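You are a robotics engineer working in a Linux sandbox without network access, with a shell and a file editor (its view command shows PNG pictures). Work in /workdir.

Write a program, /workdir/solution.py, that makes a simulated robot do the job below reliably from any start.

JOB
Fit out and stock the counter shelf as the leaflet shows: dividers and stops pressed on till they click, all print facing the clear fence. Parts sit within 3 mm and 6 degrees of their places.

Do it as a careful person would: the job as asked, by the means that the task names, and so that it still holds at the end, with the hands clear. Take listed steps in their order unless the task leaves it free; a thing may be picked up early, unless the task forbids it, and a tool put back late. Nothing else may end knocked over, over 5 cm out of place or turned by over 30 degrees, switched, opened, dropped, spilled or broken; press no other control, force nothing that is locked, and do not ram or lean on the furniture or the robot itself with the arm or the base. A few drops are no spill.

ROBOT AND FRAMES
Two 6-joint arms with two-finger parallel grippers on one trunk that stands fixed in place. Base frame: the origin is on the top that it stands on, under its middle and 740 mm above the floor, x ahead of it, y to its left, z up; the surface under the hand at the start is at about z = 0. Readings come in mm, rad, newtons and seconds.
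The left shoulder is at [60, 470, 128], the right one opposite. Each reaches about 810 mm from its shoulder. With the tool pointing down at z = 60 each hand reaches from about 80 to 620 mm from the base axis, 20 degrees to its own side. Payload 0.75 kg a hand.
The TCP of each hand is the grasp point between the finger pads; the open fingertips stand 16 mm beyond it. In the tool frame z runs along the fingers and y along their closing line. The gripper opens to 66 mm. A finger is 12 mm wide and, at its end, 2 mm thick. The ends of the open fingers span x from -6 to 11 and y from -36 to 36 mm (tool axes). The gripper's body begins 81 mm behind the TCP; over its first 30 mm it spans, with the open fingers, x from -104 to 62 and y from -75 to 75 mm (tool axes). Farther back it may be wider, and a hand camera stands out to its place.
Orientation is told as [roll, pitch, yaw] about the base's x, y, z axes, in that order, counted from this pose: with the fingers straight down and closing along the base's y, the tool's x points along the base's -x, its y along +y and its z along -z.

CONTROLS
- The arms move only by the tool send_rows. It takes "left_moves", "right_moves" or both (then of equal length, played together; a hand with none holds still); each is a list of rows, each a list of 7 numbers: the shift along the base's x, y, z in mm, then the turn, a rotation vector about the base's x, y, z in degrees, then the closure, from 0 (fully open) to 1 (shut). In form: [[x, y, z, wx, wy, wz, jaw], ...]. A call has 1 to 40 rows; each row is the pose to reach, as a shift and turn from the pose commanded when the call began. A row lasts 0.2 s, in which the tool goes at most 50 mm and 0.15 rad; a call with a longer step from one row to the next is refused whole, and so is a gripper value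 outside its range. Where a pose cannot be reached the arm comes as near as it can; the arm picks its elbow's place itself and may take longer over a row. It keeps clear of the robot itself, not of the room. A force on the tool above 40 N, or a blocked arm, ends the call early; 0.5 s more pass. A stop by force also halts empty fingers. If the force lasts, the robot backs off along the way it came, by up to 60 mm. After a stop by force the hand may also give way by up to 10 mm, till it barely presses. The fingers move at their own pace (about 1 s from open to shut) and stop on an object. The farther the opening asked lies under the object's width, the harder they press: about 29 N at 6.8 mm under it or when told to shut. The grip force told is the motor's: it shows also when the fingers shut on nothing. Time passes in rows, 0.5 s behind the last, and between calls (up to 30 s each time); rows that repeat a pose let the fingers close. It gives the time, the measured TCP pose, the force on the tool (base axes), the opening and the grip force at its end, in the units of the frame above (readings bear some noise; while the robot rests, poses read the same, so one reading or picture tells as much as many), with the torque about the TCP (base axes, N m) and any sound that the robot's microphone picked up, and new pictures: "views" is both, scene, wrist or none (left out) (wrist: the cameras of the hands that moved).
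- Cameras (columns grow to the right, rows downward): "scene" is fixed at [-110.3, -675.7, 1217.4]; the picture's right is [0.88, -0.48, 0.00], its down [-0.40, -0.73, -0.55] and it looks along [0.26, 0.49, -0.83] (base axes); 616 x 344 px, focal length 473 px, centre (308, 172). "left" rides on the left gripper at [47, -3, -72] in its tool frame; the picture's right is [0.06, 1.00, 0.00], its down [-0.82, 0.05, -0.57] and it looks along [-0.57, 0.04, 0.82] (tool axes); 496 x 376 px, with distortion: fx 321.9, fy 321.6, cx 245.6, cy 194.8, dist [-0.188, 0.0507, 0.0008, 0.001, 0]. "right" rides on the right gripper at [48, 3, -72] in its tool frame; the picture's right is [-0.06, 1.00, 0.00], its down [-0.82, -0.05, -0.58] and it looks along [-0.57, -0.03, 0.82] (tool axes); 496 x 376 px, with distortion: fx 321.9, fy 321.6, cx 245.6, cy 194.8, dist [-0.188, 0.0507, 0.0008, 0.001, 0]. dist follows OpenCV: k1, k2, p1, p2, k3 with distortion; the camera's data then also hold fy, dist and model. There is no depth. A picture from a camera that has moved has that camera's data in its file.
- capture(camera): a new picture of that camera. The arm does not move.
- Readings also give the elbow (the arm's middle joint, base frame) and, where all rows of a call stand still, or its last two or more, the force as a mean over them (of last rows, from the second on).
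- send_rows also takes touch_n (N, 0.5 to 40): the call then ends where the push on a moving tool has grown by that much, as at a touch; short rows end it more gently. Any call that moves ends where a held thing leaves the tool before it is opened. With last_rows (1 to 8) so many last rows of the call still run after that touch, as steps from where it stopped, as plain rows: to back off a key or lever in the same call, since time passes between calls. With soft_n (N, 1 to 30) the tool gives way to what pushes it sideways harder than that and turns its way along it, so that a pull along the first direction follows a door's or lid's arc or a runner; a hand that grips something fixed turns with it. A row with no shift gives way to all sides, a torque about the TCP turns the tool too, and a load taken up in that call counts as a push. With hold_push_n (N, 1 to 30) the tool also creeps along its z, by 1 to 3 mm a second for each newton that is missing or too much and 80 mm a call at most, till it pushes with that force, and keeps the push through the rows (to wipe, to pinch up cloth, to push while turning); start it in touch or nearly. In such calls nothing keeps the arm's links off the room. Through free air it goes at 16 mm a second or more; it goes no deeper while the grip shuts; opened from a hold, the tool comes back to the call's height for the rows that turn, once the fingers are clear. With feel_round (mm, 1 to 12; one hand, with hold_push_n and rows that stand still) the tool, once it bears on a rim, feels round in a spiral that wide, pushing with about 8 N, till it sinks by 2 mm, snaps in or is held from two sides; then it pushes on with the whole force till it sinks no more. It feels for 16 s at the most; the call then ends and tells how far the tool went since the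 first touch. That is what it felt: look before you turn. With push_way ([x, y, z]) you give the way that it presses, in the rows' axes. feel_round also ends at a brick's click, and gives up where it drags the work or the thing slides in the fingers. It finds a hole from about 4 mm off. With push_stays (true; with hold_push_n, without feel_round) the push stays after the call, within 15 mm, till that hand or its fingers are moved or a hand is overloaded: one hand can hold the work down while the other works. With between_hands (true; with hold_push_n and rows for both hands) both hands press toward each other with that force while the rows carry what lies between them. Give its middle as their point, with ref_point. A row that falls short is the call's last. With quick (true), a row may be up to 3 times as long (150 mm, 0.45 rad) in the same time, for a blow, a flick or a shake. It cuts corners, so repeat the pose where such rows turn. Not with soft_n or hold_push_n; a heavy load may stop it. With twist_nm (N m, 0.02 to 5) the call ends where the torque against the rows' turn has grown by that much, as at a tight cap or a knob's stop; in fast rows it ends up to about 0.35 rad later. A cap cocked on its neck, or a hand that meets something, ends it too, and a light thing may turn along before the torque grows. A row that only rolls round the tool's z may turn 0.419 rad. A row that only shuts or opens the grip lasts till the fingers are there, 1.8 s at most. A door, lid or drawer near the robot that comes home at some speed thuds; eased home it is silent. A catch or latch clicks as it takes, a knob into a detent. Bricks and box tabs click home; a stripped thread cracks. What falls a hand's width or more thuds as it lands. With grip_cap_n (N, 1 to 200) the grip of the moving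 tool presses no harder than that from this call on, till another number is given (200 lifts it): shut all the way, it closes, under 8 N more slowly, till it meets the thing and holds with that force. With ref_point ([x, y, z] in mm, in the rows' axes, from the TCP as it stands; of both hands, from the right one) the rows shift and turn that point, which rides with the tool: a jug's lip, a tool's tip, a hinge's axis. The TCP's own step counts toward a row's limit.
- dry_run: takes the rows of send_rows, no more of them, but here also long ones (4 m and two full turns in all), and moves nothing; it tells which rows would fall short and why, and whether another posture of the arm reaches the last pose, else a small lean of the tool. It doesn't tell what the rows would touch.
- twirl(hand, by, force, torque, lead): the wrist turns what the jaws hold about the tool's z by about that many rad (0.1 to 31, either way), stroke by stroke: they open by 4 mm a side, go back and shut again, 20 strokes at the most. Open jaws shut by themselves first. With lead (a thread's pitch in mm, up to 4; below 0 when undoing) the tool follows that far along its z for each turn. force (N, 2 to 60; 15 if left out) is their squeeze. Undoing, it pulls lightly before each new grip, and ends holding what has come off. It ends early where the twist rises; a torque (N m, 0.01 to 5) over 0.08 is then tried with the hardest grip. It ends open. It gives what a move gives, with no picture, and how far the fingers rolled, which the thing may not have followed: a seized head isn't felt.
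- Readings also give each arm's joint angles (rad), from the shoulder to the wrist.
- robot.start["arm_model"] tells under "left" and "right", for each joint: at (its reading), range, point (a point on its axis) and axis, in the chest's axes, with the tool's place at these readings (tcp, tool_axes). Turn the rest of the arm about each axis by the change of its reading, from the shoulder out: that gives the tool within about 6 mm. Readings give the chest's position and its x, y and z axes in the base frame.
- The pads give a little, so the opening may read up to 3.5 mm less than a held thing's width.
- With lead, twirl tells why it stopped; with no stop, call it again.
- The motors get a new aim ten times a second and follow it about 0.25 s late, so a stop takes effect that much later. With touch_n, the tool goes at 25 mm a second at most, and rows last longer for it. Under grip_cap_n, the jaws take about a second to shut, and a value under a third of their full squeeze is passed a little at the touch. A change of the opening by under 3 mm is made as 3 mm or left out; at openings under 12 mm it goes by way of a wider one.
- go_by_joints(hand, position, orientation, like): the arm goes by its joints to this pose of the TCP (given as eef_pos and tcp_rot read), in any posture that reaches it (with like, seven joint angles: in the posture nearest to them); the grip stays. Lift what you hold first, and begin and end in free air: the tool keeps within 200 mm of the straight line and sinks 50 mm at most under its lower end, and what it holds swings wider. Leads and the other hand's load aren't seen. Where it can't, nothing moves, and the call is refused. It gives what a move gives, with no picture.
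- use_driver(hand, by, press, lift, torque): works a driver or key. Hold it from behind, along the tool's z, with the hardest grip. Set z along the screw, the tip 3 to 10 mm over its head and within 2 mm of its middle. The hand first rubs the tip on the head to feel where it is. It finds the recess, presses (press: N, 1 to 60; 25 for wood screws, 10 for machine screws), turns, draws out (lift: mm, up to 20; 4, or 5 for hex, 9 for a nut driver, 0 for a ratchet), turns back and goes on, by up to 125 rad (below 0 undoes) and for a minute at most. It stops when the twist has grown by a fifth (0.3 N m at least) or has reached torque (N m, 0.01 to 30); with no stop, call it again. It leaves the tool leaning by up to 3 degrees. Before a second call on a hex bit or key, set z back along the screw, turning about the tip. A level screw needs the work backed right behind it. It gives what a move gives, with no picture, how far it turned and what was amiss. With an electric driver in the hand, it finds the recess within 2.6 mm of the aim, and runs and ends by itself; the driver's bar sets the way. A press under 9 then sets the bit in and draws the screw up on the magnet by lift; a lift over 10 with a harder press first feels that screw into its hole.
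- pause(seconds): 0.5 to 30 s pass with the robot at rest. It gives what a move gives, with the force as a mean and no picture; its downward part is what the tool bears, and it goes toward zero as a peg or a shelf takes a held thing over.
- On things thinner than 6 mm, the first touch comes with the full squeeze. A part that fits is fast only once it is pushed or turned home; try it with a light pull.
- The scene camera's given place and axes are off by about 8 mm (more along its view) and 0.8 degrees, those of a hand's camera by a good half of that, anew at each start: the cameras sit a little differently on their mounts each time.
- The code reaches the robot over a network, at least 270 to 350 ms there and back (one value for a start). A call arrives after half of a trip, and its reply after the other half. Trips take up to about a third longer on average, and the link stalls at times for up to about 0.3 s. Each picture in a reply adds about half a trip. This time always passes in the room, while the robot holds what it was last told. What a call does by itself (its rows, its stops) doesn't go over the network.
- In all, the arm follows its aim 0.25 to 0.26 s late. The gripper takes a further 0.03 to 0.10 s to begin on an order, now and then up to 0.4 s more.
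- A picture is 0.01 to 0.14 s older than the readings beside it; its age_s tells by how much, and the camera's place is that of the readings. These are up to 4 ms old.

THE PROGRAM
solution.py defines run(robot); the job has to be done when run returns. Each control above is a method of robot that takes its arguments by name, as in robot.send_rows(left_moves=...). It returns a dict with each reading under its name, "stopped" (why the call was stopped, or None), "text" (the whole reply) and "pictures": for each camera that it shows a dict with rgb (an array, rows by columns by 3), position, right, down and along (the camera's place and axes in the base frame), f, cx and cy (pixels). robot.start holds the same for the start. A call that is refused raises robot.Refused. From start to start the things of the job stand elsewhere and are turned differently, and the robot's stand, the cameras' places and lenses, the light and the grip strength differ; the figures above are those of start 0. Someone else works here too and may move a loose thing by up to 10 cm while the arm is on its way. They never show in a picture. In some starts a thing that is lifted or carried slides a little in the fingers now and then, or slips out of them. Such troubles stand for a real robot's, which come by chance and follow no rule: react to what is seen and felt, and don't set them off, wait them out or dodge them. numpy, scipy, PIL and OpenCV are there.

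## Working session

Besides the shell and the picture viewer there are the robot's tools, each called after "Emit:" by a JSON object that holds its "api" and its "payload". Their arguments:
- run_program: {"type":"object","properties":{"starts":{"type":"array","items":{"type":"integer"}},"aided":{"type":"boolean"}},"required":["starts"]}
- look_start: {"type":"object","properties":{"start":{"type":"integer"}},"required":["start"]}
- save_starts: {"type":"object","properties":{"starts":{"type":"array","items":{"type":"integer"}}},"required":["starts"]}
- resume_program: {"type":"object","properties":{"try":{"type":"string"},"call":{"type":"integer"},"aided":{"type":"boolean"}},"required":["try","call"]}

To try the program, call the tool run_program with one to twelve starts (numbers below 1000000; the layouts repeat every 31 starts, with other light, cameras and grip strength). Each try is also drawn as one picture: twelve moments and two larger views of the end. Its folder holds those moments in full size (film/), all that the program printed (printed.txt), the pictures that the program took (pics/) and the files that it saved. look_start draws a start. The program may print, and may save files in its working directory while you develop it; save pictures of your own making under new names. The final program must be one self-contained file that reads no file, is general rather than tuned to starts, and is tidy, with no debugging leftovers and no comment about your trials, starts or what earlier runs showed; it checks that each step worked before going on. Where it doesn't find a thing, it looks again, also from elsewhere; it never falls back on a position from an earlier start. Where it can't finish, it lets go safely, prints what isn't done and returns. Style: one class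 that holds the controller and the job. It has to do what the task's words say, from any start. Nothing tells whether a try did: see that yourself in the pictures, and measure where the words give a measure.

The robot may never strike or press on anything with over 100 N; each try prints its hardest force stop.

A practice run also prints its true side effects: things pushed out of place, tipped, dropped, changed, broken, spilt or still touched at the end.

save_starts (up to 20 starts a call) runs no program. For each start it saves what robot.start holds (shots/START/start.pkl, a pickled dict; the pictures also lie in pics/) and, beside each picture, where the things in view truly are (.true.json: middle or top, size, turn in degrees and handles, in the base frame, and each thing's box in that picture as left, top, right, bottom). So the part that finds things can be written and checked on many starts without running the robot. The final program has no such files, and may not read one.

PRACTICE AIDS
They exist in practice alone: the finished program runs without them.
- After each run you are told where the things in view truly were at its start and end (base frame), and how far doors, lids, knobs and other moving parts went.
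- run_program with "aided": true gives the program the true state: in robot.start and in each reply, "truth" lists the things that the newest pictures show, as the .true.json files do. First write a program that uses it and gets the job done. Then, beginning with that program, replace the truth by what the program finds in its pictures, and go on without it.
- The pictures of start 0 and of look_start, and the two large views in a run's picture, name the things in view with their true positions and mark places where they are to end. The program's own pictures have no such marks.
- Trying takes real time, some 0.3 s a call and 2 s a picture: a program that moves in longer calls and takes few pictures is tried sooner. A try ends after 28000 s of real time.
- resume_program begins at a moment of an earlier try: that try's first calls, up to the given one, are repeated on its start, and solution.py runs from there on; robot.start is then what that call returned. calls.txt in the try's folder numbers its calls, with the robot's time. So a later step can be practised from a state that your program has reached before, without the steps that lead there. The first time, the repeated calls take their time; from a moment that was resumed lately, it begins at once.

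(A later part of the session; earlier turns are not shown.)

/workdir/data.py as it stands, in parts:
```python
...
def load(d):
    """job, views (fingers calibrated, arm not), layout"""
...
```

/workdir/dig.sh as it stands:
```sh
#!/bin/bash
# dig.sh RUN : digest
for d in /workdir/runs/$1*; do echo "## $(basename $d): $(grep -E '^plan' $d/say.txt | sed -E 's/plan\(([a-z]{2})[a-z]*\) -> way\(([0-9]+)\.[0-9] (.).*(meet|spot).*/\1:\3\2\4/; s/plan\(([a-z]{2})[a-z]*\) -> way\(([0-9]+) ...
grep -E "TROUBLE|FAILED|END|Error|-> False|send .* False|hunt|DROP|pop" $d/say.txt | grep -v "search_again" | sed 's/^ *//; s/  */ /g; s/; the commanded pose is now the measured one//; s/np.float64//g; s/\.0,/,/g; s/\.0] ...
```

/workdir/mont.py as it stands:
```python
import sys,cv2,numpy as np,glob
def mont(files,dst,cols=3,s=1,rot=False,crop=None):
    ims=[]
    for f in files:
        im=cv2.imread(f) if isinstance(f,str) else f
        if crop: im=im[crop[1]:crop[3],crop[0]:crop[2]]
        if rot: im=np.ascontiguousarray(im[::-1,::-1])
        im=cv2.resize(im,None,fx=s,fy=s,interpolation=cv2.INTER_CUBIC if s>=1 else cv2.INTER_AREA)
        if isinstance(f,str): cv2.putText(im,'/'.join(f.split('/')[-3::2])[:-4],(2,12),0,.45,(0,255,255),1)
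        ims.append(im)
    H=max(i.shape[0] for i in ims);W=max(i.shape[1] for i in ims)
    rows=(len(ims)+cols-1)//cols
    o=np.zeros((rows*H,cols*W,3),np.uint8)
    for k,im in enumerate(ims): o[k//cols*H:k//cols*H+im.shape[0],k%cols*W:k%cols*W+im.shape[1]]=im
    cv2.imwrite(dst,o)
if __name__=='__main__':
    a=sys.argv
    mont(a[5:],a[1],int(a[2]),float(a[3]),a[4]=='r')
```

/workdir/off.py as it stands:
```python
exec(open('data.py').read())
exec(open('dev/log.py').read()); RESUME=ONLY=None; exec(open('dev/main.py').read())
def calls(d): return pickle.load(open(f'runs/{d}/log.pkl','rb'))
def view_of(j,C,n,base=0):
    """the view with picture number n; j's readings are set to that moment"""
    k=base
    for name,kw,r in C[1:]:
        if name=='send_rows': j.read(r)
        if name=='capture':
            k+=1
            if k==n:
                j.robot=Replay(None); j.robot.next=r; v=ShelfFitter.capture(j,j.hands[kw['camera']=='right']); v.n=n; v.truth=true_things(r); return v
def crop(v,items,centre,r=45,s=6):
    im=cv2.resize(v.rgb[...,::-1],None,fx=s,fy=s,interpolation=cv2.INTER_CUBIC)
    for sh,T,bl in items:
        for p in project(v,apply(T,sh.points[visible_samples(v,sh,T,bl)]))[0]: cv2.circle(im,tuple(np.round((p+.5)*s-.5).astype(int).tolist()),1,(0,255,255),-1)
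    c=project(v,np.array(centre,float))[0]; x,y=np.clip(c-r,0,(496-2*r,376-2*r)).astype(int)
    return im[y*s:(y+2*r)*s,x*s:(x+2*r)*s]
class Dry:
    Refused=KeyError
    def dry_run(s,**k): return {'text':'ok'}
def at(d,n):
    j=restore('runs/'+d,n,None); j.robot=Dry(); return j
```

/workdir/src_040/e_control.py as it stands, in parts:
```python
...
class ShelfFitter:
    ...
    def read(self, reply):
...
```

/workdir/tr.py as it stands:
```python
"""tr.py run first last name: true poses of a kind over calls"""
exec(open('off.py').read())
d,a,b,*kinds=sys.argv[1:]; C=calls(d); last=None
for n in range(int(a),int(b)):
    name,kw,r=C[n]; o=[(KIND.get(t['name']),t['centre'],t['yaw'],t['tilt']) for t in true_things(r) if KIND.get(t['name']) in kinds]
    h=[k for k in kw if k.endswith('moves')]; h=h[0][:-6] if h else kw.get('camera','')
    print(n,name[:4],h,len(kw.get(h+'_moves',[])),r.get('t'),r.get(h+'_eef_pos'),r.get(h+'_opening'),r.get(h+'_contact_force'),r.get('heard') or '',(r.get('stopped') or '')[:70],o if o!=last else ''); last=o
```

Emit:
{"api": "run_program", "payload": {"starts": [20,28,14,15,16,17,18,19], "aided": true}}

```text
start 20: the program ran to its end; ended at 1021 s after 537 calls; force stops 0; side effects: none; picture: runs/041_start20/film.png
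truly, at the start (base frame, mm): counter shelf middle [232.0, -112.0, 19.0], turned -14.0 degrees; front fence middle [456.0, -316.0, 25.0], turned -96.0 degrees; header board middle [503.0, -321.0, 76.0], turned -96.0 degrees; dish bar pack middle [159.0, -307.0, 34.0], turned 134.0 degrees; freshener pack middle [218.0, -413.0, 45.0], turned -153.0 degrees; rose soap pack middle [318.0, -284.0, 38.0], turned 147.0 degrees; lane divider middle [420.0, 98.0, 28.0], turned -119.0 degrees; lane divider middle [178.0, 155.0, 28.0], turned -84.0 degrees; lane divider middle [316.0, 200.0, 28.0], turned -77.0 degrees; lane divider middle [324.0, 251.0, 28.0], turned -81.0 degrees; back stop middle [442.0, 214.0, 6.0], turned 134.0 degrees; back stop middle [327.0, 89.0, 6.0], turned -5.0 degrees; panel holder middle [480.0, -318.0, 13.0], turned -96.0 degrees; figure three tile middle [395.0, 393.0, 35.0], turned -90.0 degrees; figure four tile middle [325.0, 417.0, 35.0], turned -90.0 degrees; counter shelf leaflet middle [622.0, 104.0, 133.0], turned -85.0 degrees
truly, at the end (base frame, mm): counter shelf middle [235.0, -109.0, 19.0], turned -14.0 degrees; front fence middle [456.0, -316.0, 25.0], turned -96.0 degrees; header board middle [503.0, -321.0, 76.0], turned -96.0 degrees; dish bar pack middle [159.0, -307.0, 34.0], turned 134.0 degrees; freshener pack middle [218.0, -413.0, 45.0], turned -153.0 degrees; rose soap pack middle [318.0, -284.0, 38.0], turned 147.0 degrees; lane divider middle [278.0, -120.0, 46.0], turned 166.0 degrees; lane divider middle [178.0, 155.0, 28.0], turned -84.0 degrees; lane divider middle [211.0, -103.0, 46.0], turned -15.0 degrees; lane divider middle [364.0, -141.0, 46.0], turned -14.0 degrees; back stop middle [159.0, -89.0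, 39.0], turned -14.0 degrees; back stop middle [245.0, -111.0, 39.0], turned -14.0 degrees; back stop middle [321.0, -130.0, 39.0], turned -13.0 degrees; figure five tile middle [325.0, 465.0, 35.0], turned -90.0 degrees; figure nine tile middle [395.0, 489.0, 35.0], turned -90.0 degrees; figure one tile middle [395.0, 441.0, 35.0], turned -90.0 degrees
Trouble: no hand reaches the place of the divider.
Trouble: no hand reaches the place of the divider.
Trouble: no hand reaches the place of the divider.
Trouble: no hand reaches the place of the divider.
Trouble: no hand reaches the place of the divider.
Trouble: no hand reaches the place of the divider.
Trouble: no hand reaches the place of the divider.
Trouble: no hand reaches the place of the divider.
Trouble: no hand reaches the place of the divider.
Trouble: no hand reaches the place of the divider.
Trouble: no hand reaches the place of the divider.
Trouble: no hand reaches the place of the divider.
Not done: 1 x divider, 1 x fence, 1 x green, 1 x blue, 1 x red, 1 x header.

start 28: the program ran to its end; ended at 839 s after 434 calls; force stops 0; side effects: none; picture: runs/041_start28/film.png
truly, at the start (base frame, mm): counter shelf middle [236.0, -50.0, 19.0], turned -12.0 degrees; front fence middle [454.0, -246.0, 25.0], turned -88.0 degrees; header board middle [502.0, -244.0, 76.0], turned -88.0 degrees; dish bar pack middle [294.0, -414.0, 34.0], turned -110.0 degrees; freshener pack middle [462.0, 31.0, 45.0], turned -51.0 degrees; rose soap pack middle [320.0, -263.0, 38.0], turned 36.0 degrees; lane divider middle [252.0, 106.0, 28.0], turned -65.0 degrees; lane divider middle [283.0, 199.0, 28.0], turned -80.0 degrees; lane divider middle [420.0, 242.0, 28.0], turned -82.0 degrees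; lane divider middle [201.0, 301.0, 28.0], turned -76.0 degrees; back stop middle [453.0, 182.0, 6.0], turned 153.0 degrees; back stop middle [396.0, 312.0, 6.0], turned 102.0 degrees; back stop middle [309.0, 326.0, 6.0], turned -99.0 degrees; panel holder middle [478.0, -245.0, 13.0], turned -88.0 degrees; figure three tile middle [395.0, 443.0, 35.0], turned -90.0 degrees; figure four tile middle [325.0, 467.0, 35.0], turned -90.0 degrees
truly, at the end (base frame, mm): counter shelf middle [225.0, -101.0, 19.0], turned -11.0 degrees; front fence middle [454.0, -246.0, 25.0], turned -88.0 degrees; header board middle [502.0, -244.0, 76.0], turned -88.0 degrees; dish bar pack middle [294.0, -414.0, 34.0], turned -110.0 degrees; freshener pack middle [462.0, 31.0, 45.0], turned -51.0 degrees; rose soap pack middle [320.0, -263.0, 38.0], turned 36.0 degrees; lane divider middle [268.0, -109.0, 46.0], turned -11.0 degrees; lane divider middle [355.0, -126.0, 46.0], turned 169.0 degrees; lane divider middle [201.0, -97.0, 46.0], turned -11.0 degrees; lane divider middle [201.0, 301.0, 28.0], turned -76.0 degrees; back stop middle [235.0, -102.0, 39.0], turned -11.0 degrees; back stop middle [148.0, -86.0, 39.0], turned -11.0 degrees; back stop middle [312.0, -117.0, 39.0], turned -11.0 degrees; figure five tile middle [325.0, 515.0, 35.0], turned -90.0 degrees; rupee tile middle [325.0, 563.0, 35.0], turned -90.0 degrees; figure four tile middle [325.0, 467.0, 35.0], turned -90.0 degrees
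Trouble: the shelf is not where it was.
Trouble: no hand reaches the place of the divider.
Trouble: no hand reaches the place of the divider.
Trouble: no hand reaches the place of the divider.
Trouble: no hand reaches the place of the divider.
Trouble: no hand reaches the place of the divider.
Trouble: no hand reaches the place of the divider.
Trouble: no hand reaches the place of the divider.
Trouble: no hand reaches the place of the divider.
Trouble: no hand reaches the place of the divider.
Trouble: no hand reaches the place of the divider.
Trouble: no hand reaches the place of the divider.
Trouble: no hand reaches the place of the divider.
Not done: 1 x divider, 1 x fence, 1 x green, 1 x blue, 1 x red, 1 x header.

start 14: the program ran to its end; ended at 1537 s after 834 calls; force stops 0; side effects: none; picture: runs/041_start14/film.png
truly, at the start (base frame, mm): counter shelf middle [234.0, 12.0, 19.0], turned 36.0 degrees; front fence middle [442.0, -234.0, 25.0], turned -94.0 degrees; header board middle [490.0, -238.0, 76.0], turned -94.0 degrees; dish bar pack middle [210.0, -410.0, 34.0], turned 20.0 degrees; freshener pack middle [632.0, -182.0, 45.0], turned -23.0 degrees; rose soap pack middle [273.0, -224.0, 38.0], turned 15.0 degrees; lane divider middle [301.0, 208.0, 28.0], turned -91.0 degrees; lane divider middle [307.0, 254.0, 28.0], turned -83.0 degrees; lane divider middle [296.0, 306.0, 28.0], turned -93.0 degrees; lane divider middle [356.0, 371.0, 28.0], turned -64.0 degrees; back stop middle [404.0, 275.0, 6.0], turned -180.0 degrees; back stop middle [484.0, 347.0, 6.0], turned -29.0 degrees; back stop middle [439.0, 116.0, 6.0], turned -16.0 degrees; panel holder middle [466.0, -236.0, 13.0], turned -94.0 degrees; counter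 shelf leaflet middle [652.0, 183.0, 133.0], turned -92.0 degrees; figure three tile middle [395.0, 493.0, 35.0], turned -90.0 degrees
truly, at the end (base frame, mm): counter shelf middle [234.0, 12.0, 19.0], turned 36.0 degrees; front fence middle [272.0, -39.0, 35.0], turned -144.0 degrees; header board middle [195.0, 65.0, 86.0], turned 36.0 degrees; dish bar pack middle [191.0, -62.0, 52.0], turned 36.0 degrees; freshener pack middle [260.0, -9.0, 63.0], turned 37.0 degrees; rose soap pack middle [325.0, 37.0, 56.0], turned 36.0 degrees; lane divider middle [126.0, -66.0, 46.0], turned -144.0 degrees; lane divider middle [341.0, 90.0, 46.0], turned -144.0 degrees; lane divider middle [270.0, 38.0, 46.0], turned 36.0 degrees; lane divider middle [214.0, -2.0, 46.0], turned 36.0 degrees; back stop middle [242.0, 18.0, 39.0], turned 36.0 degrees; back stop middle [305.0, 65.0, 39.0], turned 36.0 degrees; back stop middle [170.0, -34.0, 39.0], turned -144.0 degrees; figure four tile middle [325.0, 517.0, 35.0], turned -90.0 degrees; figure five tile middle [325.0, 565.0, 35.0], turned -90.0 degrees; figure one tile middle [395.0, 541.0, 35.0], turned -90.0 degrees
Trouble: the red was not lifted.
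The shelf is fitted out and stocked.

start 15: the program ran to its end; ended at 1576 s after 993 calls; force stops 0; side effects: none; picture: runs/041_start15/film.png
truly, at the start (base frame, mm): counter shelf middle [343.0, 28.0, 19.0], turned 3.0 degrees; front fence middle [404.0, -231.0, 25.0], turned -94.0 degrees; header board middle [452.0, -235.0, 76.0], turned -94.0 degrees; dish bar pack middle [311.0, -227.0, 34.0], turned 104.0 degrees; freshener pack middle [161.0, -172.0, 45.0], turned -17.0 degrees; rose soap pack middle [153.0, -354.0, 38.0], turned -62.0 degrees; lane divider middle [148.0, 140.0, 28.0], turned -86.0 degrees; lane divider middle [227.0, 199.0, 28.0], turned -87.0 degrees; lane divider middle [308.0, 144.0, 28.0], turned -90.0 degrees; lane divider middle [174.0, 271.0, 28.0], turned -84.0 degrees; back stop middle [99.0, -37.0, 6.0], turned -30.0 degrees; back stop middle [431.0, 255.0, 6.0], turned 104.0 degrees; back stop middle [311.0, 298.0, 6.0], turned 83.0 degrees; figure three tile middle [345.0, 443.0, 35.0], turned -90.0 degrees; figure one tile middle [345.0, 491.0, 35.0], turned -90.0 degrees; figure four tile middle [275.0, 467.0, 35.0], turned -90.0 degrees
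truly, at the end (base frame, mm): counter shelf middle [343.0, 28.0, 19.0], turned 3.0 degrees; front fence middle [346.0, -36.0, 35.0], turned -177.0 degrees; header board middle [339.0, 94.0, 86.0], turned 3.0 degrees; dish bar pack middle [266.0, -9.0, 52.0], turned 3.0 degrees; freshener pack middle [355.0, -3.0, 63.0], turned 3.0 degrees; rose soap pack middle [435.0, 1.0, 56.0], turned 3.0 degrees; lane divider middle [319.0, 27.0, 46.0], turned 3.0 degrees; lane divider middle [387.0, 31.0, 46.0], turned 3.0 degrees; lane divider middle [476.0, 36.0, 46.0], turned 3.0 degrees; lane divider middle [210.0, 20.0, 46.0], turned -176.0 degrees; back stop middle [264.0, 24.0, 39.0], turned 4.0 degrees; back stop middle [431.0, 34.0, 39.0], turned 3.0 degrees; back stop middle [353.0, 29.0, 39.0], turned -177.0 degrees; figure nine tile middle [345.0, 539.0, 35.0], turned -90.0 degrees; figure one tile middle [345.0, 491.0, 35.0], turned -90.0 degrees; figure four tile middle [275.0, 467.0, 35.0], turned -90.0 degrees
Trouble: the right hand has not got through.
Trouble: the blue was not lifted.
Trouble: the way to the red is blocked.
Trouble: the way to the red is blocked.
Trouble: the way to the red is blocked.
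The shelf is fitted out and stocked.

start 16: the program ran to its end; ended at 1582 s after 801 calls; force stops 1, the hardest at 40 N; side effects: ln fence is still touched; picture: runs/041_start16/film.png
truly, at the start (base frame, mm): counter shelf middle [262.0, 4.0, 19.0], turned -136.0 degrees; front fence middle [456.0, -190.0, 25.0], turned -90.0 degrees; header board middle [504.0, -190.0, 76.0], turned -90.0 degrees; dish bar pack middle [394.0, -331.0, 34.0], turned -78.0 degrees; freshener pack middle [302.0, -240.0, 45.0], turned 14.0 degrees; rose soap pack middle [271.0, -337.0, 38.0], turned 104.0 degrees; lane divider middle [253.0, 194.0, 28.0], turned -95.0 degrees; lane divider middle [208.0, 256.0, 28.0], turned -87.0 degrees; lane divider middle [308.0, 301.0, 28.0], turned -84.0 degrees; lane divider middle [214.0, 360.0, 28.0], turned -81.0 degrees; back stop middle [465.0, 120.0, 6.0], turned 39.0 degrees; back stop middle [495.0, 38.0, 6.0], turned -122.0 degrees; back stop middle [399.0, 221.0, 6.0], turned -120.0 degrees; panel holder middle [480.0, -190.0, 13.0], turned -90.0 degrees; figure three tile middle [395.0, 493.0, 35.0], turned -90.0 degrees; figure four tile middle [325.0, 517.0, 35.0], turned -90.0 degrees
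truly, at the end (base frame, mm): counter shelf middle [262.0, 4.0, 19.0], turned -136.0 degrees; front fence middle [277.0, 524.0, 327.0], turned 2.0 degrees; header board middle [503.0, -189.0, 76.0], turned -90.0 degrees; dish bar pack middle [394.0, -331.0, 34.0], turned -78.0 degrees; freshener pack middle [302.0, -240.0, 45.0], turned 14.0 degrees; rose soap pack middle [271.0, -337.0, 38.0], turned 104.0 degrees; lane divider middle [166.0, -88.0, 46.0], turned 44.0 degrees; lane divider middle [230.0, -27.0, 46.0], turned -136.0 degrees; lane divider middle [358.0, 96.0, 46.0], turned -136.0 degrees; lane divider middle [280.0, 21.0, 46.0], turned -137.0 degrees; back stop middle [198.0, -58.0, 39.0], turned -136.0 degrees; back stop middle [255.0, -3.0, 39.0], turned -136.0 degrees; back stop middle [319.0, 58.0, 39.0], turned -136.0 degrees; figure four tile middle [325.0, 517.0, 35.0], turned -90.0 degrees; figure five tile middle [325.0, 565.0, 35.0], turned -90.0 degrees; figure one tile middle [395.0, 541.0, 35.0], turned -90.0 degrees
Trouble: the held stop is not seen.
Trouble: the fence does not sit right.
Trouble: the fence does not go home.
Trouble: the fence does not go home.
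Trouble: the fingers missed the fence.
Trouble: the held fence is not seen.
Trouble: the held fence is not seen.
Trouble: the fingers missed the fence.
Trouble: the held fence is not seen.
Trouble: the held fence is not seen.
Trouble: the held fence is not seen.
Trouble: the held fence is not seen.
Trouble: the left hand has not got through.
Not done: 1 x fence, 1 x green, 1 x blue, 1 x red, 1 x header.

start 17: the program ran to its end; ended at 1543 s after 827 calls; force stops 0; side effects: none; picture: runs/041_start17/film.png
truly, at the start (base frame, mm): counter shelf middle [245.0, -87.0, 19.0], turned -131.0 degrees; front fence middle [434.0, -301.0, 25.0], turned -90.0 degrees; header board middle [482.0, -301.0, 76.0], turned -90.0 degrees; dish bar pack middle [343.0, -297.0, 34.0], turned 170.0 degrees; freshener pack middle [493.0, -32.0, 45.0], turned 143.0 degrees; rose soap pack middle [353.0, -459.0, 38.0], turned -22.0 degrees; lane divider middle [286.0, 110.0, 28.0], turned -89.0 degrees; lane divider middle [252.0, 156.0, 28.0], turned -84.0 degrees; lane divider middle [252.0, 193.0, 28.0], turned -89.0 degrees; lane divider middle [329.0, 281.0, 28.0], turned -58.0 degrees; back stop middle [506.0, 45.0, 6.0], turned 15.0 degrees; back stop middle [501.0, 112.0, 6.0], turned 168.0 degrees; back stop middle [482.0, 186.0, 6.0], turned 78.0 degrees; panel holder middle [458.0, -301.0, 13.0], turned -90.0 degrees; figure three tile middle [395.0, 393.0, 35.0], turned -90.0 degrees; figure one tile middle [395.0, 441.0, 35.0], turned -90.0 degrees
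truly, at the end (base frame, mm): counter shelf middle [245.0, -87.0, 19.0], turned -130.0 degrees; front fence middle [197.0, -45.0, 35.0], turned -130.0 degrees; header board middle [295.0, -130.0, 86.0], turned -130.0 degrees; dish bar pack middle [270.0, -7.0, 52.0], turned -130.0 degrees; freshener pack middle [213.0, -74.0, 63.0], turned -130.0 degrees; rose soap pack middle [162.0, -133.0, 56.0], turned -130.0 degrees; lane divider middle [159.0, -188.0, 46.0], turned -130.0 degrees; lane divider middle [261.0, -68.0, 46.0], turned -130.0 degrees; lane divider middle [331.0, 14.0, 46.0], turned 50.0 degrees; lane divider middle [216.0, -121.0, 46.0], turned -131.0 degrees; figure three tile middle [395.0, 393.0, 35.0], turned -90.0 degrees; figure holder middle [360.0, 465.0, 8.0], turned -90.0 degrees; top bar middle [485.0, 505.0, 13.0], turned -90.0 degrees; panel holder middle [457.0, -299.0, 13.0], turned -90.0 degrees; offer sign leaflet middle [654.0, 660.0, 133.0], turned -90.0 degrees
Trouble: the red is not where it was.
Trouble: a red was not found.
The shelf is fitted out and stocked.

start 18: the program ran to its end; ended at 1312 s after 707 calls; force stops 0; side effects: none; picture: runs/041_start18/film.png
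truly, at the start (base frame, mm): counter shelf middle [260.0, 0.0, 19.0], turned -90.0 degrees; front fence middle [398.0, -190.0, 25.0], turned -97.0 degrees; header board middle [445.0, -196.0, 76.0], turned -97.0 degrees; dish bar pack middle [284.0, -221.0, 34.0], turned -170.0 degrees; freshener pack middle [140.0, -222.0, 45.0], turned 179.0 degrees; rose soap pack middle [215.0, -302.0, 38.0], turned -92.0 degrees; lane divider middle [134.0, 204.0, 28.0], turned -83.0 degrees; lane divider middle [204.0, 250.0, 28.0], turned -83.0 degrees; lane divider middle [307.0, 305.0, 28.0], turned -95.0 degrees; lane divider middle [162.0, 336.0, 28.0], turned -79.0 degrees; back stop middle [309.0, 247.0, 6.0], turned -144.0 degrees; back stop middle [232.0, 192.0, 6.0], turned 86.0 degrees; back stop middle [287.0, 365.0, 6.0], turned -57.0 degrees; counter shelf leaflet middle [509.0, 197.0, 133.0], turned -95.0 degrees; panel holder middle [422.0, -193.0, 13.0], turned -97.0 degrees; figure three tile middle [345.0, 493.0, 35.0], turned -90.0 degrees
truly, at the end (base frame, mm): counter shelf middle [260.0, 0.0, 19.0], turned -90.0 degrees; front fence middle [196.0, -1.0, 35.0], turned -90.0 degrees; header board middle [326.0, -1.0, 86.0], turned -90.0 degrees; dish bar pack middle [228.0, 79.0, 52.0], turned -90.0 degrees; freshener pack middle [227.0, -10.0, 63.0], turned -90.0 degrees; rose soap pack middle [228.0, -89.0, 56.0], turned -90.0 degrees; lane divider middle [260.0, -44.0, 46.0], turned -90.0 degrees; lane divider middle [260.0, -133.0, 46.0], turned 90.0 degrees; lane divider middle [260.0, 133.0, 46.0], turned 90.0 degrees; lane divider middle [260.0, 24.0, 46.0], turned -90.0 degrees; back stop middle [261.0, 79.0, 39.0], turned 90.0 degrees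; back stop middle [261.0, -10.0, 39.0], turned -90.0 degrees; figure four tile middle [275.0, 517.0, 35.0], turned -90.0 degrees; figure five tile middle [275.0, 565.0, 35.0], turned -90.0 degrees; rupee tile middle [275.0, 613.0, 35.0], turned -90.0 degrees; figure seven tile middle [345.0, 637.0, 35.0], turned -90.0 degrees
The shelf is fitted out and stocked.

start 19: the program ran to its end; ended at 1353 s after 703 calls; force stops 0; side effects: none; picture: runs/041_start19/film.png
truly, at the start (base frame, mm): counter shelf middle [265.0, -8.0, 19.0], turned -15.0 degrees; front fence middle [469.0, -135.0, 25.0], turned -91.0 degrees; header board middle [517.0, -136.0, 76.0], turned -91.0 degrees; dish bar pack middle [270.0, -230.0, 34.0], turned 116.0 degrees; freshener pack middle [173.0, -174.0, 45.0], turned 174.0 degrees; rose soap pack middle [260.0, -353.0, 38.0], turned 86.0 degrees; lane divider middle [306.0, 186.0, 28.0], turned -73.0 degrees; lane divider middle [300.0, 247.0, 28.0], turned -75.0 degrees; lane divider middle [288.0, 306.0, 28.0], turned -93.0 degrees; lane divider middle [168.0, 339.0, 28.0], turned -121.0 degrees; back stop middle [483.0, 83.0, 6.0], turned -137.0 degrees; back stop middle [484.0, 409.0, 6.0], turned 51.0 degrees; figure three tile middle [395.0, 493.0, 35.0], turned -90.0 degrees; figure four tile middle [325.0, 517.0, 35.0], turned -90.0 degrees; figure one tile middle [395.0, 541.0, 35.0], turned -90.0 degrees; figure five tile middle [325.0, 565.0, 35.0], turned -90.0 degrees
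truly, at the end (base frame, mm): counter shelf middle [265.0, -8.0, 19.0], turned -15.0 degrees; front fence middle [248.0, -70.0, 35.0], turned -16.0 degrees; header board middle [282.0, 56.0, 86.0], turned -16.0 degrees; dish bar pack middle [180.0, -17.0, 52.0], turned -15.0 degrees; freshener pack middle [266.0, -44.0, 63.0], turned -16.0 degrees; rose soap pack middle [343.0, -63.0, 56.0], turned -15.0 degrees; lane divider middle [393.0, -43.0, 46.0], turned -15.0 degrees; lane divider middle [137.0, 28.0, 46.0], turned -15.0 degrees; lane divider middle [242.0, -1.0, 46.0], turned 165.0 degrees; lane divider middle [308.0, -20.0, 46.0], turned 165.0 degrees; back stop middle [275.0, -10.0, 39.0], turned -15.0 degrees; back stop middle [189.0, 14.0, 39.0], turned -15.0 degrees; figure four tile middle [325.0, 517.0, 35.0], turned -90.0 degrees; figure five tile middle [325.0, 565.0, 35.0], turned -90.0 degrees; figure three tile middle [395.0, 493.0, 35.0], turned -90.0 degrees; figure one tile middle [395.0, 541.0, 35.0], turned -90.0 degrees
The shelf is fitted out and stocked.
```

```bash
cd /workdir; ./dig.sh 041 9 130; grep -B3 -A14 "slide_shelf" runs/041_start20/say.txt runs/041_start28/say.txt -h | cut -c1-140
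```

```text
## 041_start14: st:l8H st:l8H st:l9H di:l9S di:r3 di:l0 di:l0 di:l0 fe:r14H gr:r0 re:r0 re:r0 bl:r14S bl:r0 he:r15H 
send right False stopped in row 6 (right hand): the held thing left the tool None [-1.1 0. -1.8] #605
TROUBLE the red was not lifted
register(view121 shelf) -> False 0.00/0
hunt hunt121.pkl red [ 265.1 -227.2 0. ] 23s [([264, -229, 39], 0, (0.78), 527), ([264, -229, 39], 0, (0.78), 527), ([61, -55, 69]
sits_right(green [-79 -33 18] ) -> False [ 0.2 -2.6 -0.5] true [-78.3 -34.6 52. ] yaw 0 tilt 0
sits_right(green [-79 -33 18] ) -> False [ 1. -3.2 0.9] true [-78.3 -34.6 52. ] yaw 0 tilt 0
END {} 835 168 1536.8
## 041_start15: st:l10H st:l8H st:r24S st:r0 st:l12H di:l2 di:l0 di:l0 di:l0 fe:r10 gr:r0 bl:r0 bl:r0 re:r3 re:r8 re:r10S re:r12S re:r3 he:r15H 
TROUBLE the right hand has not got through
refit divider v91l 0.40/263 [ 0.1 3.7 -3.1] [10.7 0.5 0.5] FAILED
send right False stopped in row 6 (right hand): the held thing left the tool None [-0.3 0.5 -2.1] #573
TROUBLE the blue was not lifted
register(view117 shelf) -> False 0.63/67
register(view118 shelf) -> False 0.71/4
register(view119 shelf) -> False 0.77/52
hunt hunt117.pkl blue [ 164.5 -173.6 0. ] 20s [([166, -178, 47], 0, (0.53), 558), ([166, -178, 47], 0, (0.53), 558), ([176, -102, 
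send right False None None [0.1 0.4 2. ] OOR #692
## 041_start16: st:l8H st:l8H st:l9H st:l8H di:l0 di:l20H di:l0 di:l0 fe:r15H fe:l0 fe:l36H fe:r9H fe:l14H fe:l14H fe:l14H fe:l14H fe:l14H fe:l14H fe:l14H fe:l14H 
refit stop v61r 0.36/86 [0.4 0.6 2. ] [ 0.4 -1.2 0. ] FAILED
refit stop v68r 0.38/143 [ 3.8 -0.6 -1.2] [ 5.3 0.6 -0.1] FAILED
TROUBLE the held stop is not seen
refit stop v69l 0.29/99 [-0.3 -2.3 1.8] [-1.1 -0. 0.5] FAILED
refit stop v69l 0.34/98 [ 0.1 -2. 2.9] [-2.6 0.2 0.3] FAILED
refit stop v69l 0.34/98 [ 0.1 -2. 3. ] [-2.8 0.2 0.3] FAILED
refit stop v72r 0.36/82 [0.7 0.7 0.1] [0.7 0. 0.1] FAILED
sits_right(fence [ 0 -64 18] ) -> False [-0.3 0.8 3.2] true [ 14.6 -64.1 40. ] yaw 0 tilt 2
TROUBLE the fence does not sit right
## 041_start17: st:l8H st:l8H st:l8H di:l8S di:r0 di:l8S di:r0 di:l0 di:l0 fe:r14H gr:r0 re:r0 bl:l12S bl:r0 re:r0 he:r0 
refit stop v61r 0.34/101 [-1.5 -1.8 1.2] [ 0.8 -0.6 -0.3] FAILED
push_home(left [ 0 -64 18] view104) -> False
push_home(left [ 0 -64 18] view108) -> False
refit red v128r 0.26/56 [-13.3 -5.2 -0.3] [ 0. -0. 5.9] FAILED
TROUBLE the red is not where it was
register(view129 shelf) -> False 0.00/0
register(view131 shelf) -> False 0.00/0
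hunt hunt129.pkl red [ 356.7 -462.7 0. ] 23s [([363, -552, 35], 0, (0.49), 411), ([363, -552, 35], 0, (0.49), 411), ([367, -551, 4
TROUBLE a red was not found
## 041_start18: st:l8H st:l8H st:l8H di:l20H di:l0 di:l0 di:l0 fe:r10 gr:r0 bl:r0 re:r0 he:r0 
END {} 708 149 1311.9
## 041_start19: st:l8H st:l8H st:l8H di:l2 di:l3 di:l0 di:l0 fe:r10 gr:r0 bl:r0 re:r0 he:r15H 
sits_right(blue [ 10 -33 18] ) -> False [-0. -4. -1.] true [ 10.3 -34.5 63. ] yaw -1 tilt 0
sits_right(blue [ 10 -33 18] ) -> False [ 0.5 -2.6 -0.8] true [ 10.3 -34.5 63. ] yaw -1 tilt 0
END {} 704 154 1353.2
## 041_start20: st:r10S st:r12S st:r14S st:r16S st:r17S st:r18S st:r18S st:r19S st:r20S st:r21S st:r22S st:l8H st:l8H st:l8H di:l8S di:r0 di:l2 di:l3 
push_home(left [45 0 18] view121) -> False
TROUBLE no hand reaches the place of the divider
END {'divider': 1, 'fence': 1, 'green': 1, 'blue': 1, 'red': 1, 'header': 1} 538 124 1020.4
## 041_start28: st:l4S st:r13S st:l8H st:l8H st:l8H di:l10 di:l0 di:l2 
refit shelf v49l 0.18/346 [0.5 6.9 1.6] [-0. -0.2 0.6] FAILED
TROUBLE the shelf is not where it was
hunt hunt50.pkl shelf [236.6 -46.3 0. ] 7s [([225, -99, 21], 0, (0.71), 2920)] TRUE [([224, -102, 19], 0)]
TROUBLE no hand reaches the place of the divider
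END {'divider': 1, 'fence': 1, 'green': 1, 'blue': 1, 'red': 1, 'header': 1} 435 95 838.6
  refit red v47r 0.89/189 [2.8 0.3 2. ] [ 0.9 -0.4 -0.5]  alt[0.89, 0.68]
== stop #103
plan(stop) -> way(10.0 rightg(x-24 c0.6) spot[264 -94   0])
slide_shelf(right g(x-24 c0.6) [264 -94   0]) #103 t255 r229
  refit shelf v48r 0.74/325 [ 1.6 -2.4  0.9] [ 0.1 -0.2 -0.3] 
  refit shelf v49r 0.73/296 [-0.1 -0.   0.1] [0. 0. 0.] 
  refit shelf v50r 0.73/314 [ -3.1 -10.4  -0.3] [-0.2  0.1 -0.1] 
== stop #117
plan(stop) -> way(12.8 rightg(x-24 c0.6) spot[ 263 -107    1])
slide_shelf(right g(x-24 c0.6) [ 263 -107    1]) #117 t279 r245
  refit shelf v51r 0.77/355 [ 0.  -0.2 -0.2] [-0.  -0.1 -0. ] 
  refit shelf v52r 0.70/291 [ 0.1 -0.   0.4] [ 0.1 -0.  -0.1] 
  refit shelf v53r 0.76/341 [-1.2 -2.  -0. ] [-0.1  0.   0.2] 
== stop #130
plan(stop) -> way(14.9 rightg(x-24 c0.6) spot[ 262 -109    1])
slide_shelf(right g(x-24 c0.6) [ 262 -109    1]) #130 t298 r257
  refit shelf v54r 0.77/361 [-0.3 -0.2 -0.3] [-0.  0.  0.] 
  refit shelf v55r 0.72/292 [0.6 0.1 0.3] [ 0.2 -0.2 -0.1] 
  refit shelf v56r 0.77/333 [-1.1 -1.7  0.1] [-0.2  0.1  0.1] 
== stop #143
plan(stop) -> way(16.5 rightg(x-24 c0.6) spot[ 261 -111    1])
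slide_shelf(right g(x-24 c0.6) [ 261 -111    1]) #143 t316 r270
  refit shelf v57r 0.76/358 [ 0.1 -0.1 -0.5] [ 0.1 -0.   0. ] 
  refit shelf v58r 0.72/295 [ 0.2 -0.3  0.6] [ 0.1 -0.  -0. ] 
  refit shelf v59r 0.77/335 [-0.8 -0.6 -0.2] [-0.2  0.1  0. ] 
== stop #156
plan(stop) -> way(17.7 rightg(x-24 c0.6) spot[ 260 -112    1])
slide_shelf(right g(x-24 c0.6) [ 260 -112    1]) #156 t335 r284
  refit shelf v60r 0.76/356 [ 0.1 -0.2  0.1] [ 0.1 -0.  -0. ] 
  refit shelf v61r 0.72/298 [0.2 0.2 0. ] [ 0.1 -0.  -0.1] 
  refit shelf v62r 0.77/347 [-0.6 -0.3 -0.2] [-0.1  0.1  0.1] 
== stop #169
plan(stop) -> way(18.3 rightg(x-24 c0.6) spot[ 260 -112    1])
slide_shelf(right g(x-24 c0.6) [ 260 -112    1]) #169 t354 r296
  refit shelf v63r 0.77/362 [-0.1 -0.1  0.1] [-0.  -0.1 -0.1] 
  refit shelf v64r 0.72/291 [ 0.4 -0.   0.1] [ 0.2 -0.   0.1] 
  refit shelf v65r 0.77/339 [-0.6 -0.5  0.1] [-0.1  0.  -0.1] 
== stop #183
plan(stop) -> way(18.4 rightg(x-24 c0.6) spot[ 260 -113    1])
slide_shelf(right g(x-24 c0.6) [ 260 -113    1]) #183 t374 r310
  refit shelf v66r 0.79/358 [-0.  -0.3 -0.3] [-0.1  0.   0.1] 
  refit shelf v67r 0.71/293 [0.5 0.1 0.1] [ 0.2 -0.1  0. ] 
  refit shelf v68r 0.78/345 [-1.2  0.1  0. ] [-0.2  0.1  0. ] 
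== stop #196
plan(stop) -> way(19.6 rightg(x-24 c0.6) spot[ 259 -113    1])
slide_shelf(right g(x-24 c0.6) [ 259 -113    1]) #196 t393 r322
  refit shelf v69r 0.76/351 [ 0.2 -0.3 -0.1] [ 0.2 -0.   0. ] 
  refit shelf v70r 0.73/292 [0.  0.1 0.6] [ 0.1 -0.  -0.1] 
  refit shelf v71r 0.78/345 [-0.3 -0.3 -0.3] [-0.2  0.1  0.1] 
== stop #209
plan(stop) -> way(20.3 rightg(x-24 c0.6) spot[ 259 -114    1])
slide_shelf(right g(x-24 c0.6) [ 259 -114    1]) #209 t412 r335
  refit shelf v72r 0.77/355 [-0.2  0.1 -0.1] [ 0.   0.  -0.1] 
  refit shelf v73r 0.71/294 [ 0.1 -0.2  0.1] [ 0.2 -0.1  0. ] 
  refit shelf v74r 0.76/336 [-0.5 -0.1 -0.3] [-0.2  0.2  0. ] 
== stop #223
plan(stop) -> way(21.4 rightg(x-24 c0.6) spot[ 258 -114    1])
slide_shelf(right g(x-24 c0.6) [ 258 -114    1]) #223 t432 r349
  refit shelf v75r 0.77/355 [-0.1 -0.2  0.1] [-0.  -0.1 -0. ] 
  refit shelf v76r 0.72/294 [ 0.3 -0.1  0.3] [ 0.2 -0.1 -0.1] 
  refit shelf v77r 0.78/343 [-1.   0.3 -0.5] [-0.1  0.3  0.2] 
== stop #237
plan(stop) -> way(22.3 rightg(x-24 c0.6) spot[ 257 -114    1])
slide_shelf(right g(x-24 c0.6) [ 257 -114    1]) #237 t452 r362
  refit shelf v78r 0.77/359 [ 0.5 -0.2  0.2] [ 0.  -0.2 -0.1] 
  refit shelf v79r 0.72/289 [ 0.2 -0.4  0.1] [ 0.1 -0.1 -0.1] 
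  refit shelf v80r 0.77/341 [-0.6 -0.1 -0.1] [-0.2  0.1  0.1] 
== stop #251
plan(stop) -> way(8.1 leftg(x0 c0.0) > rightg(x0 c0.1) meet)
pick_up(left stop g(x0 c0.0)) #251 t472 r381
  refit stop v81l 0.80/113 [ 0.4  1.3 -0.4] [ 0.2  0.4 -0. ] 
  refit stop v82l 0.82/118 [-0.2  0.3 -0. ] [0.3 0.3 0.2] 
hand_over(left ?) #263 t500 r395
  refit stop v83l 0.80/83 [-0.3  0.2  1. ] [ 1.5 -0.4 -0.3] 
  refit stop v84r 0.68/112 [ 2.3 -3.2 -2.3] [0.5 0.4 0.1] 
  refit stop v85r 0.71/89 [ 0.2 -0.7 -0.2] [-0.4  0.5  0.7] 
insert(right [-79   1  18]) #277 t528 r415
  refit shelf v86r 0.64/316 [-0.   0.1 -1.2] [0.2 0.4 0. ] 
--
  refit red v48r 0.89/189 [-0.4 -0.1 -0.8] [-0.7  0.  -0. ]  alt[0.89, 0.71]
== stop #106
plan(stop) -> way(4.0 leftg(x-24 c0.6) spot[277 -46   0])
slide_shelf(left g(x-24 c0.6) [277 -46   0]) #106 t264 r220
  refit shelf v49l 0.18/346 [0.5 6.9 1.6] [-0.  -0.2  0.6] FAILED
  TROUBLE the shelf is not where it was
recover() #110 t277 r227
  search_again(shelf) #112 t281 r228
    hunt hunt50.pkl shelf [236.6 -46.3   0. ] 7s [([225.0, -99.0, 21.0], 0, np.float64(0.71), 2920)] TRUE [([224.0, -102.0, 19.0], 0)]
    refit shelf v53r 0.72/1113 [-1.4  0.8 -1.1] [ 0.  -0.   0.3] 
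  search_again() -> True
== stop #122
plan(stop) -> way(13.4 rightg(x-24 c0.6) spot[260 -81   0])
slide_shelf(right g(x-24 c0.6) [260 -81   0]) #122 t313 r252
  refit shelf v54r 0.63/363 [0.8 1.  1. ] [ 0.5 -0.5 -0.5] 
  refit shelf v55r 0.65/326 [-0.3 -0.3  0.4] [-0.   0.2  0.1] 
  refit shelf v56r 0.52/370 [ -2.  -12.3  -1. ] [ 0.1 -0.6  0.3] 
== stop #136
plan(stop) -> way(8.4 leftg(x0 c0.0) > rightg(x0 c0.4) meet)
pick_up(left stop g(x0 c0.0)) #181 t335 r281
  refit stop v57l 0.80/116 [ 0.8  0.1 -0.4] [ 0.1 -0.4 -0. ] 
  refit stop v58l 0.83/117 [-0.1 -0.2  0.1] [ 0.1 -0.3 -0.1] 
hand_over(left ?) #192 t376 r292
  refit stop v59l 0.78/84 [-0.  -0.  -0.2] [ 2.  -0.4  0.2] 
  refit stop v60r 0.61/104 [-1.1 -0.5 -1.7] [-0.4  0.3 -0.1] 
  refit stop v61r 0.58/102 [ 0.6 -1.3  0. ] [0.2 0.3 0.9] 
insert(right [-79   1  18]) #207 t408 r315
  refit shelf v62r 0.67/344 [-0.2 -0.2  1.4] [-0.1  0.9 -0.2] 
```

```bash
cd /workdir; python3 tr.py 041_start20 106 130 shelf | cut -c1-200; python3 tr.py 041_start28 128 136 shelf | cut -c1-200; python3 mont.py v/a.png 3 1 n runs/041_start20/v{48,49,50}.jpg runs/041_start28/v{54,55,56}.jpg
```

```text
106 capt right 0 None None None None   [('shelf', [232.0, -112.0, 19.0], -14.0, 0)]
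107 send right 2 264.9 [209.6, -101.7, 63.0] 23.3 [1.3, 3.7, -0.2]   
108 capt right 0 None None None None   
109 send right 5 267.6 [206.7, -101.9, 34.7] 23.3 [2.3, 0.8, 1.9]   
110 send right 2 268.8 [208.8, -102.8, 33.4] 23.3 [-1.6, 0.1, 2.1]   
111 send right 2 270.4 [209.1, -102.3, 33.2] 5.9 [-0.4, 2.1, 4.9]   
112 send right 2 271.6 [209.1, -102.3, 33.2] 5.9 [0.2, 1.9, 4.5]   
113 send right 11 274.6 [215.0, -88.8, 31.0] 6.0 [-18.4, -19.6, 12.9]   [('shelf', [235.0, -109.0, 19.0], -14.0, 0)]
114 send right 1 275.6 [215.0, -88.6, 30.8] 6.0 [-0.8, -0.3, 5.9]   
115 send right 2 277.0 [213.6, -88.0, 30.9] 16.0 [-0.5, -0.5, 1.0]   
116 send right 5 278.9 [215.3, -89.8, 68.7] 16.0 [0.0, 0.5, -2.6]   
117 capt right 0 None None None None   
118 send right 2 281.6 [212.4, -96.0, 76.3] 16.0 [1.8, 3.4, -1.0]   
119 send right 2 283.1 [212.1, -95.8, 76.2] 23.0 [0.3, 3.7, -0.6]   
120 capt right 0 None None None None   
121 send right 3 285.3 [211.9, -99.2, 61.1] 23.0 [-0.7, -0.4, 1.7]   
122 capt right 0 None None None None   
123 send right 5 287.9 [210.9, -99.4, 35.5] 23.0 [0.4, -0.4, 1.5]   
124 send right 2 289.5 [211.6, -99.7, 35.0] 5.9 [1.9, 1.1, 6.7]   
125 send right 2 290.8 [211.6, -99.7, 35.0] 5.9 [1.0, 0.8, 5.9]   
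126 send right 9 293.4 [212.9, -97.9, 33.1] 6.1 [-16.5, -12.8, 9.5]   
127 send right 1 294.5 [213.0, -97.7, 32.8] 6.0 [-0.3, 0.6, 0.7]   
128 send right 2 295.9 [212.7, -98.5, 32.9] 16.0 [-0.2, -1.6, -0.1]   
129 send right 5 297.7 [213.0, -99.2, 70.8] 16.0 [-0.1, 0.1, -1.4]   
128 send right 5 324.2 [203.8, -90.3, 40.0] 23.2 [0.4, 0.5, 1.9]   [('shelf', [224.0, -102.0, 19.0], -11.0, 0)]
129 send right 2 325.4 [203.5, -88.7, 37.0] 23.2 [0.6, 0.6, 1.7]   
130 send right 2 327.0 [203.5, -90.4, 35.4] 6.0 [1.0, -0.1, 1.7]   
131 send right 2 328.2 [203.5, -90.4, 35.4] 6.0 [0.7, -1.4, 2.5]   
132 send right 11 331.2 [207.0, -77.6, 33.7] 6.0 [-19.5, -19.0, 17.8]   [('shelf', [225.0, -101.0, 19.0], -11.0, 0)]
133 send right 1 332.2 [207.3, -77.3, 33.8] 6.0 [-2.4, -5.1, 2.1]   
134 send right 2 333.6 [205.4, -76.4, 34.1] 15.8 [-2.5, -3.9, 3.3]   
135 send right 5 335.4 [206.7, -76.7, 70.3] 16.0 [-0.3, -0.4, -1.3]   
```

View /workdir/v/a.png

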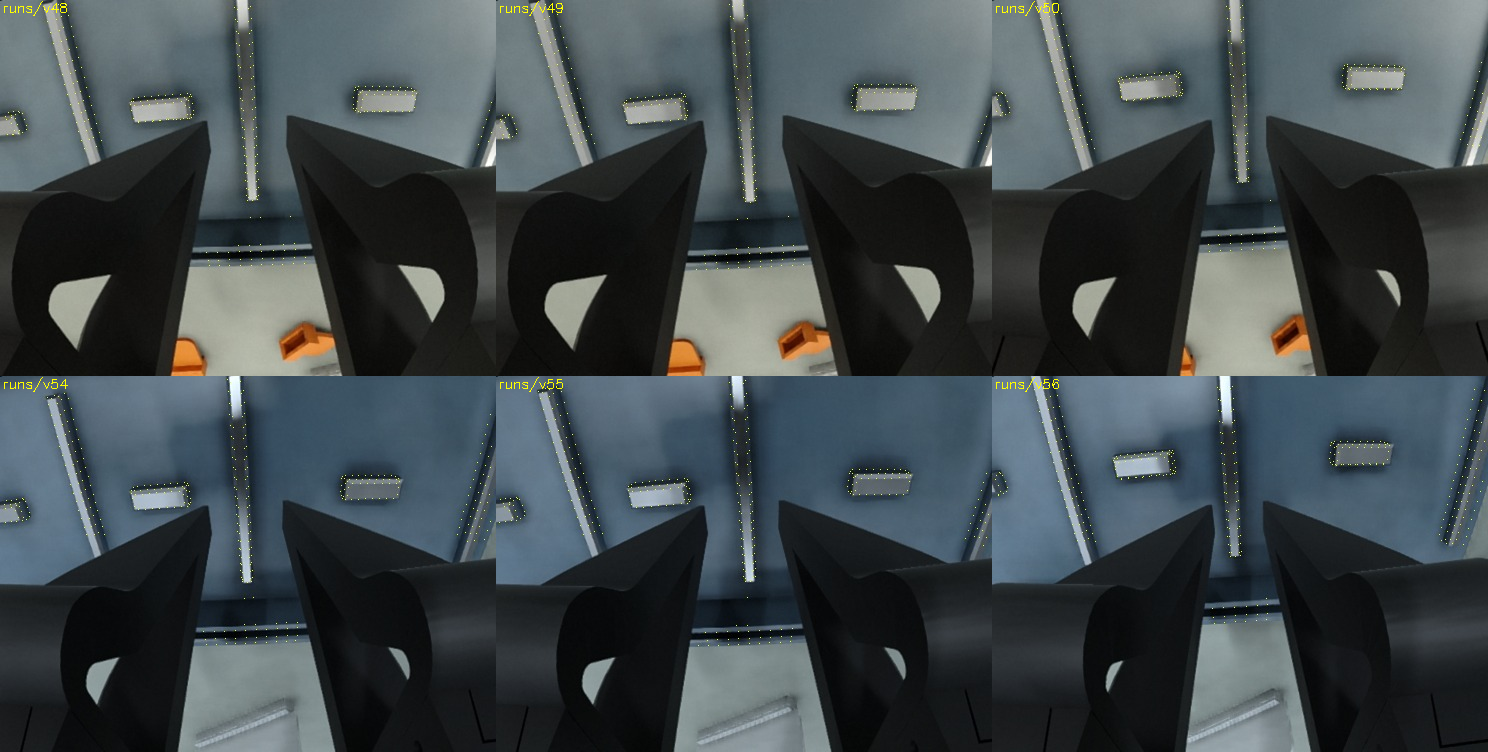

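```bash
cd /workdir; cat > z4.py <<'E'
exec(open('off.py').read())
C=calls('041_start20'); m=C[0][2]['arm_model']['right']
for k in m: print(k,m[k])
for n,(name,kw,r) in enumerate(C):
    if name=='dry_run' and '(row' in r['text']: print(n,r['text'][:600]); break
E
python3 z4.py; grep -l "dry_run" *.py dev/* | head; ls dev; python3 - <<'E'
import pickle
d=pickle.load(open('/workdir/dry_d.pkl','rb')); print(type(d),len(d)); print(str(d)[:1500])
E
```

```text
at [0.71017, 0.12671, 0.0, 1.45473, 0.0007, 1.58127, 0.70372]
range [[-3.05433, 3.05433], [-1.81514, 1.22173], [0.0, 0.0], [0.03491, 3.10669], [-3.05433, 3.05433], [-1.8326, 2.19911], [-3.05433, 3.05433]]
point [[60.0, -470.0, -48.0], [60.0, -470.0, 0.0], [60.0, -470.0, 0.0], [133.5, -406.8, 290.1], [285.2, -276.4, 288.0], [361.0, -211.2, 286.9], [359.3, -212.6, 182.2]]
axis [[0.0, 0.0, 1.0], [-0.6519, 0.7583, 0.0], [0.0, 0.0, 0.0], [-0.6519, 0.7583, 0.0], [0.7582, 0.6519, -0.0107], [-0.6519, 0.7583, 0.0007], [-0.0165, -0.0133, -0.9998]]
slides [False, False, False, False, False, False, False]
tcp [357.8, -213.9, 87.2]
tool_axes [[-0.9999, -0.0055, 0.0158], [-0.0058, 0.9999, -0.0132], [-0.0157, -0.0133, -0.9998]]
off.py
solution.py
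w1.py
z4.py
dev/probe.py
dev/x4.py
dev/x5.py
cal.py
drop.py
grip.py
log.py
main.py
opt.py
probe.py
survey.py
x1.py
x2.py
x3.py
x4.py
x5.py
x6.py
<class 'tuple'> 2
([('left', 0, array([-0.3144807 ,  0.12110406,  1.67036725, -0.12457516,  1.85972579,
       -0.24526655]), array([[-8.63637510e-01, -7.42091776e-02, -4.98621349e-01,
         3.29379457e+02],
       [-6.42670330e-02,  9.97242698e-01, -3.71045888e-02,
         5.82688544e+02],
       [ 5.00000000e-01,  0.00000000e+00, -8.66025404e-01,
         1.80000000e+02],
       [ 0.00000000e+00,  0.00000000e+00,  0.00000000e+00,
         1.00000000e+00]]), False, False), ('left', 0, array([-0.31276031,  0.09560732,  1.70385594, -0.12341397,  1.85200263,
       -0.24250231]), array([[-8.63637510e-01, -7.42091776e-02, -4.98621349e-01,
         3.21999198e+02],
       [-6.42670330e-02,  9.97242698e-01, -3.71045888e-02,
         5.79601187e+02],
       [ 5.00000000e-01,  0.00000000e+00, -8.66025404e-01,
         1.80000000e+02],
       [ 0.00000000e+00,  0.00000000e+00,  0.00000000e+00,
         1.00000000e+00]]), False, False), ('left', 0, array([-0.31096622,  0.07021317,  1.73657578, -0.12225061,  1.84494607,
       -0.23976725]), array([[-8.63637510e-01, -7.42091776e-02, -4.98621349e-01,
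         3.14618939e+02],
       [-6.42670330e-02,  9.97242698e-01, -3.71045888e-02,
         5.76513829e+02],
       [ 5.00000000e-01,  0.00000000e+00, -8.66025404e-01,
         1.80000000e+02],
       [ 0.00000000e+00,  0.00000000e+00,  0.00000000e+00,
         1.00000000e+00]]), False, False), ('left', 0, array([-0.3090936 ,  0.04489083,  1.76856532, -0.12107981,  1.83854898,
       -0.23705328]), arr
```

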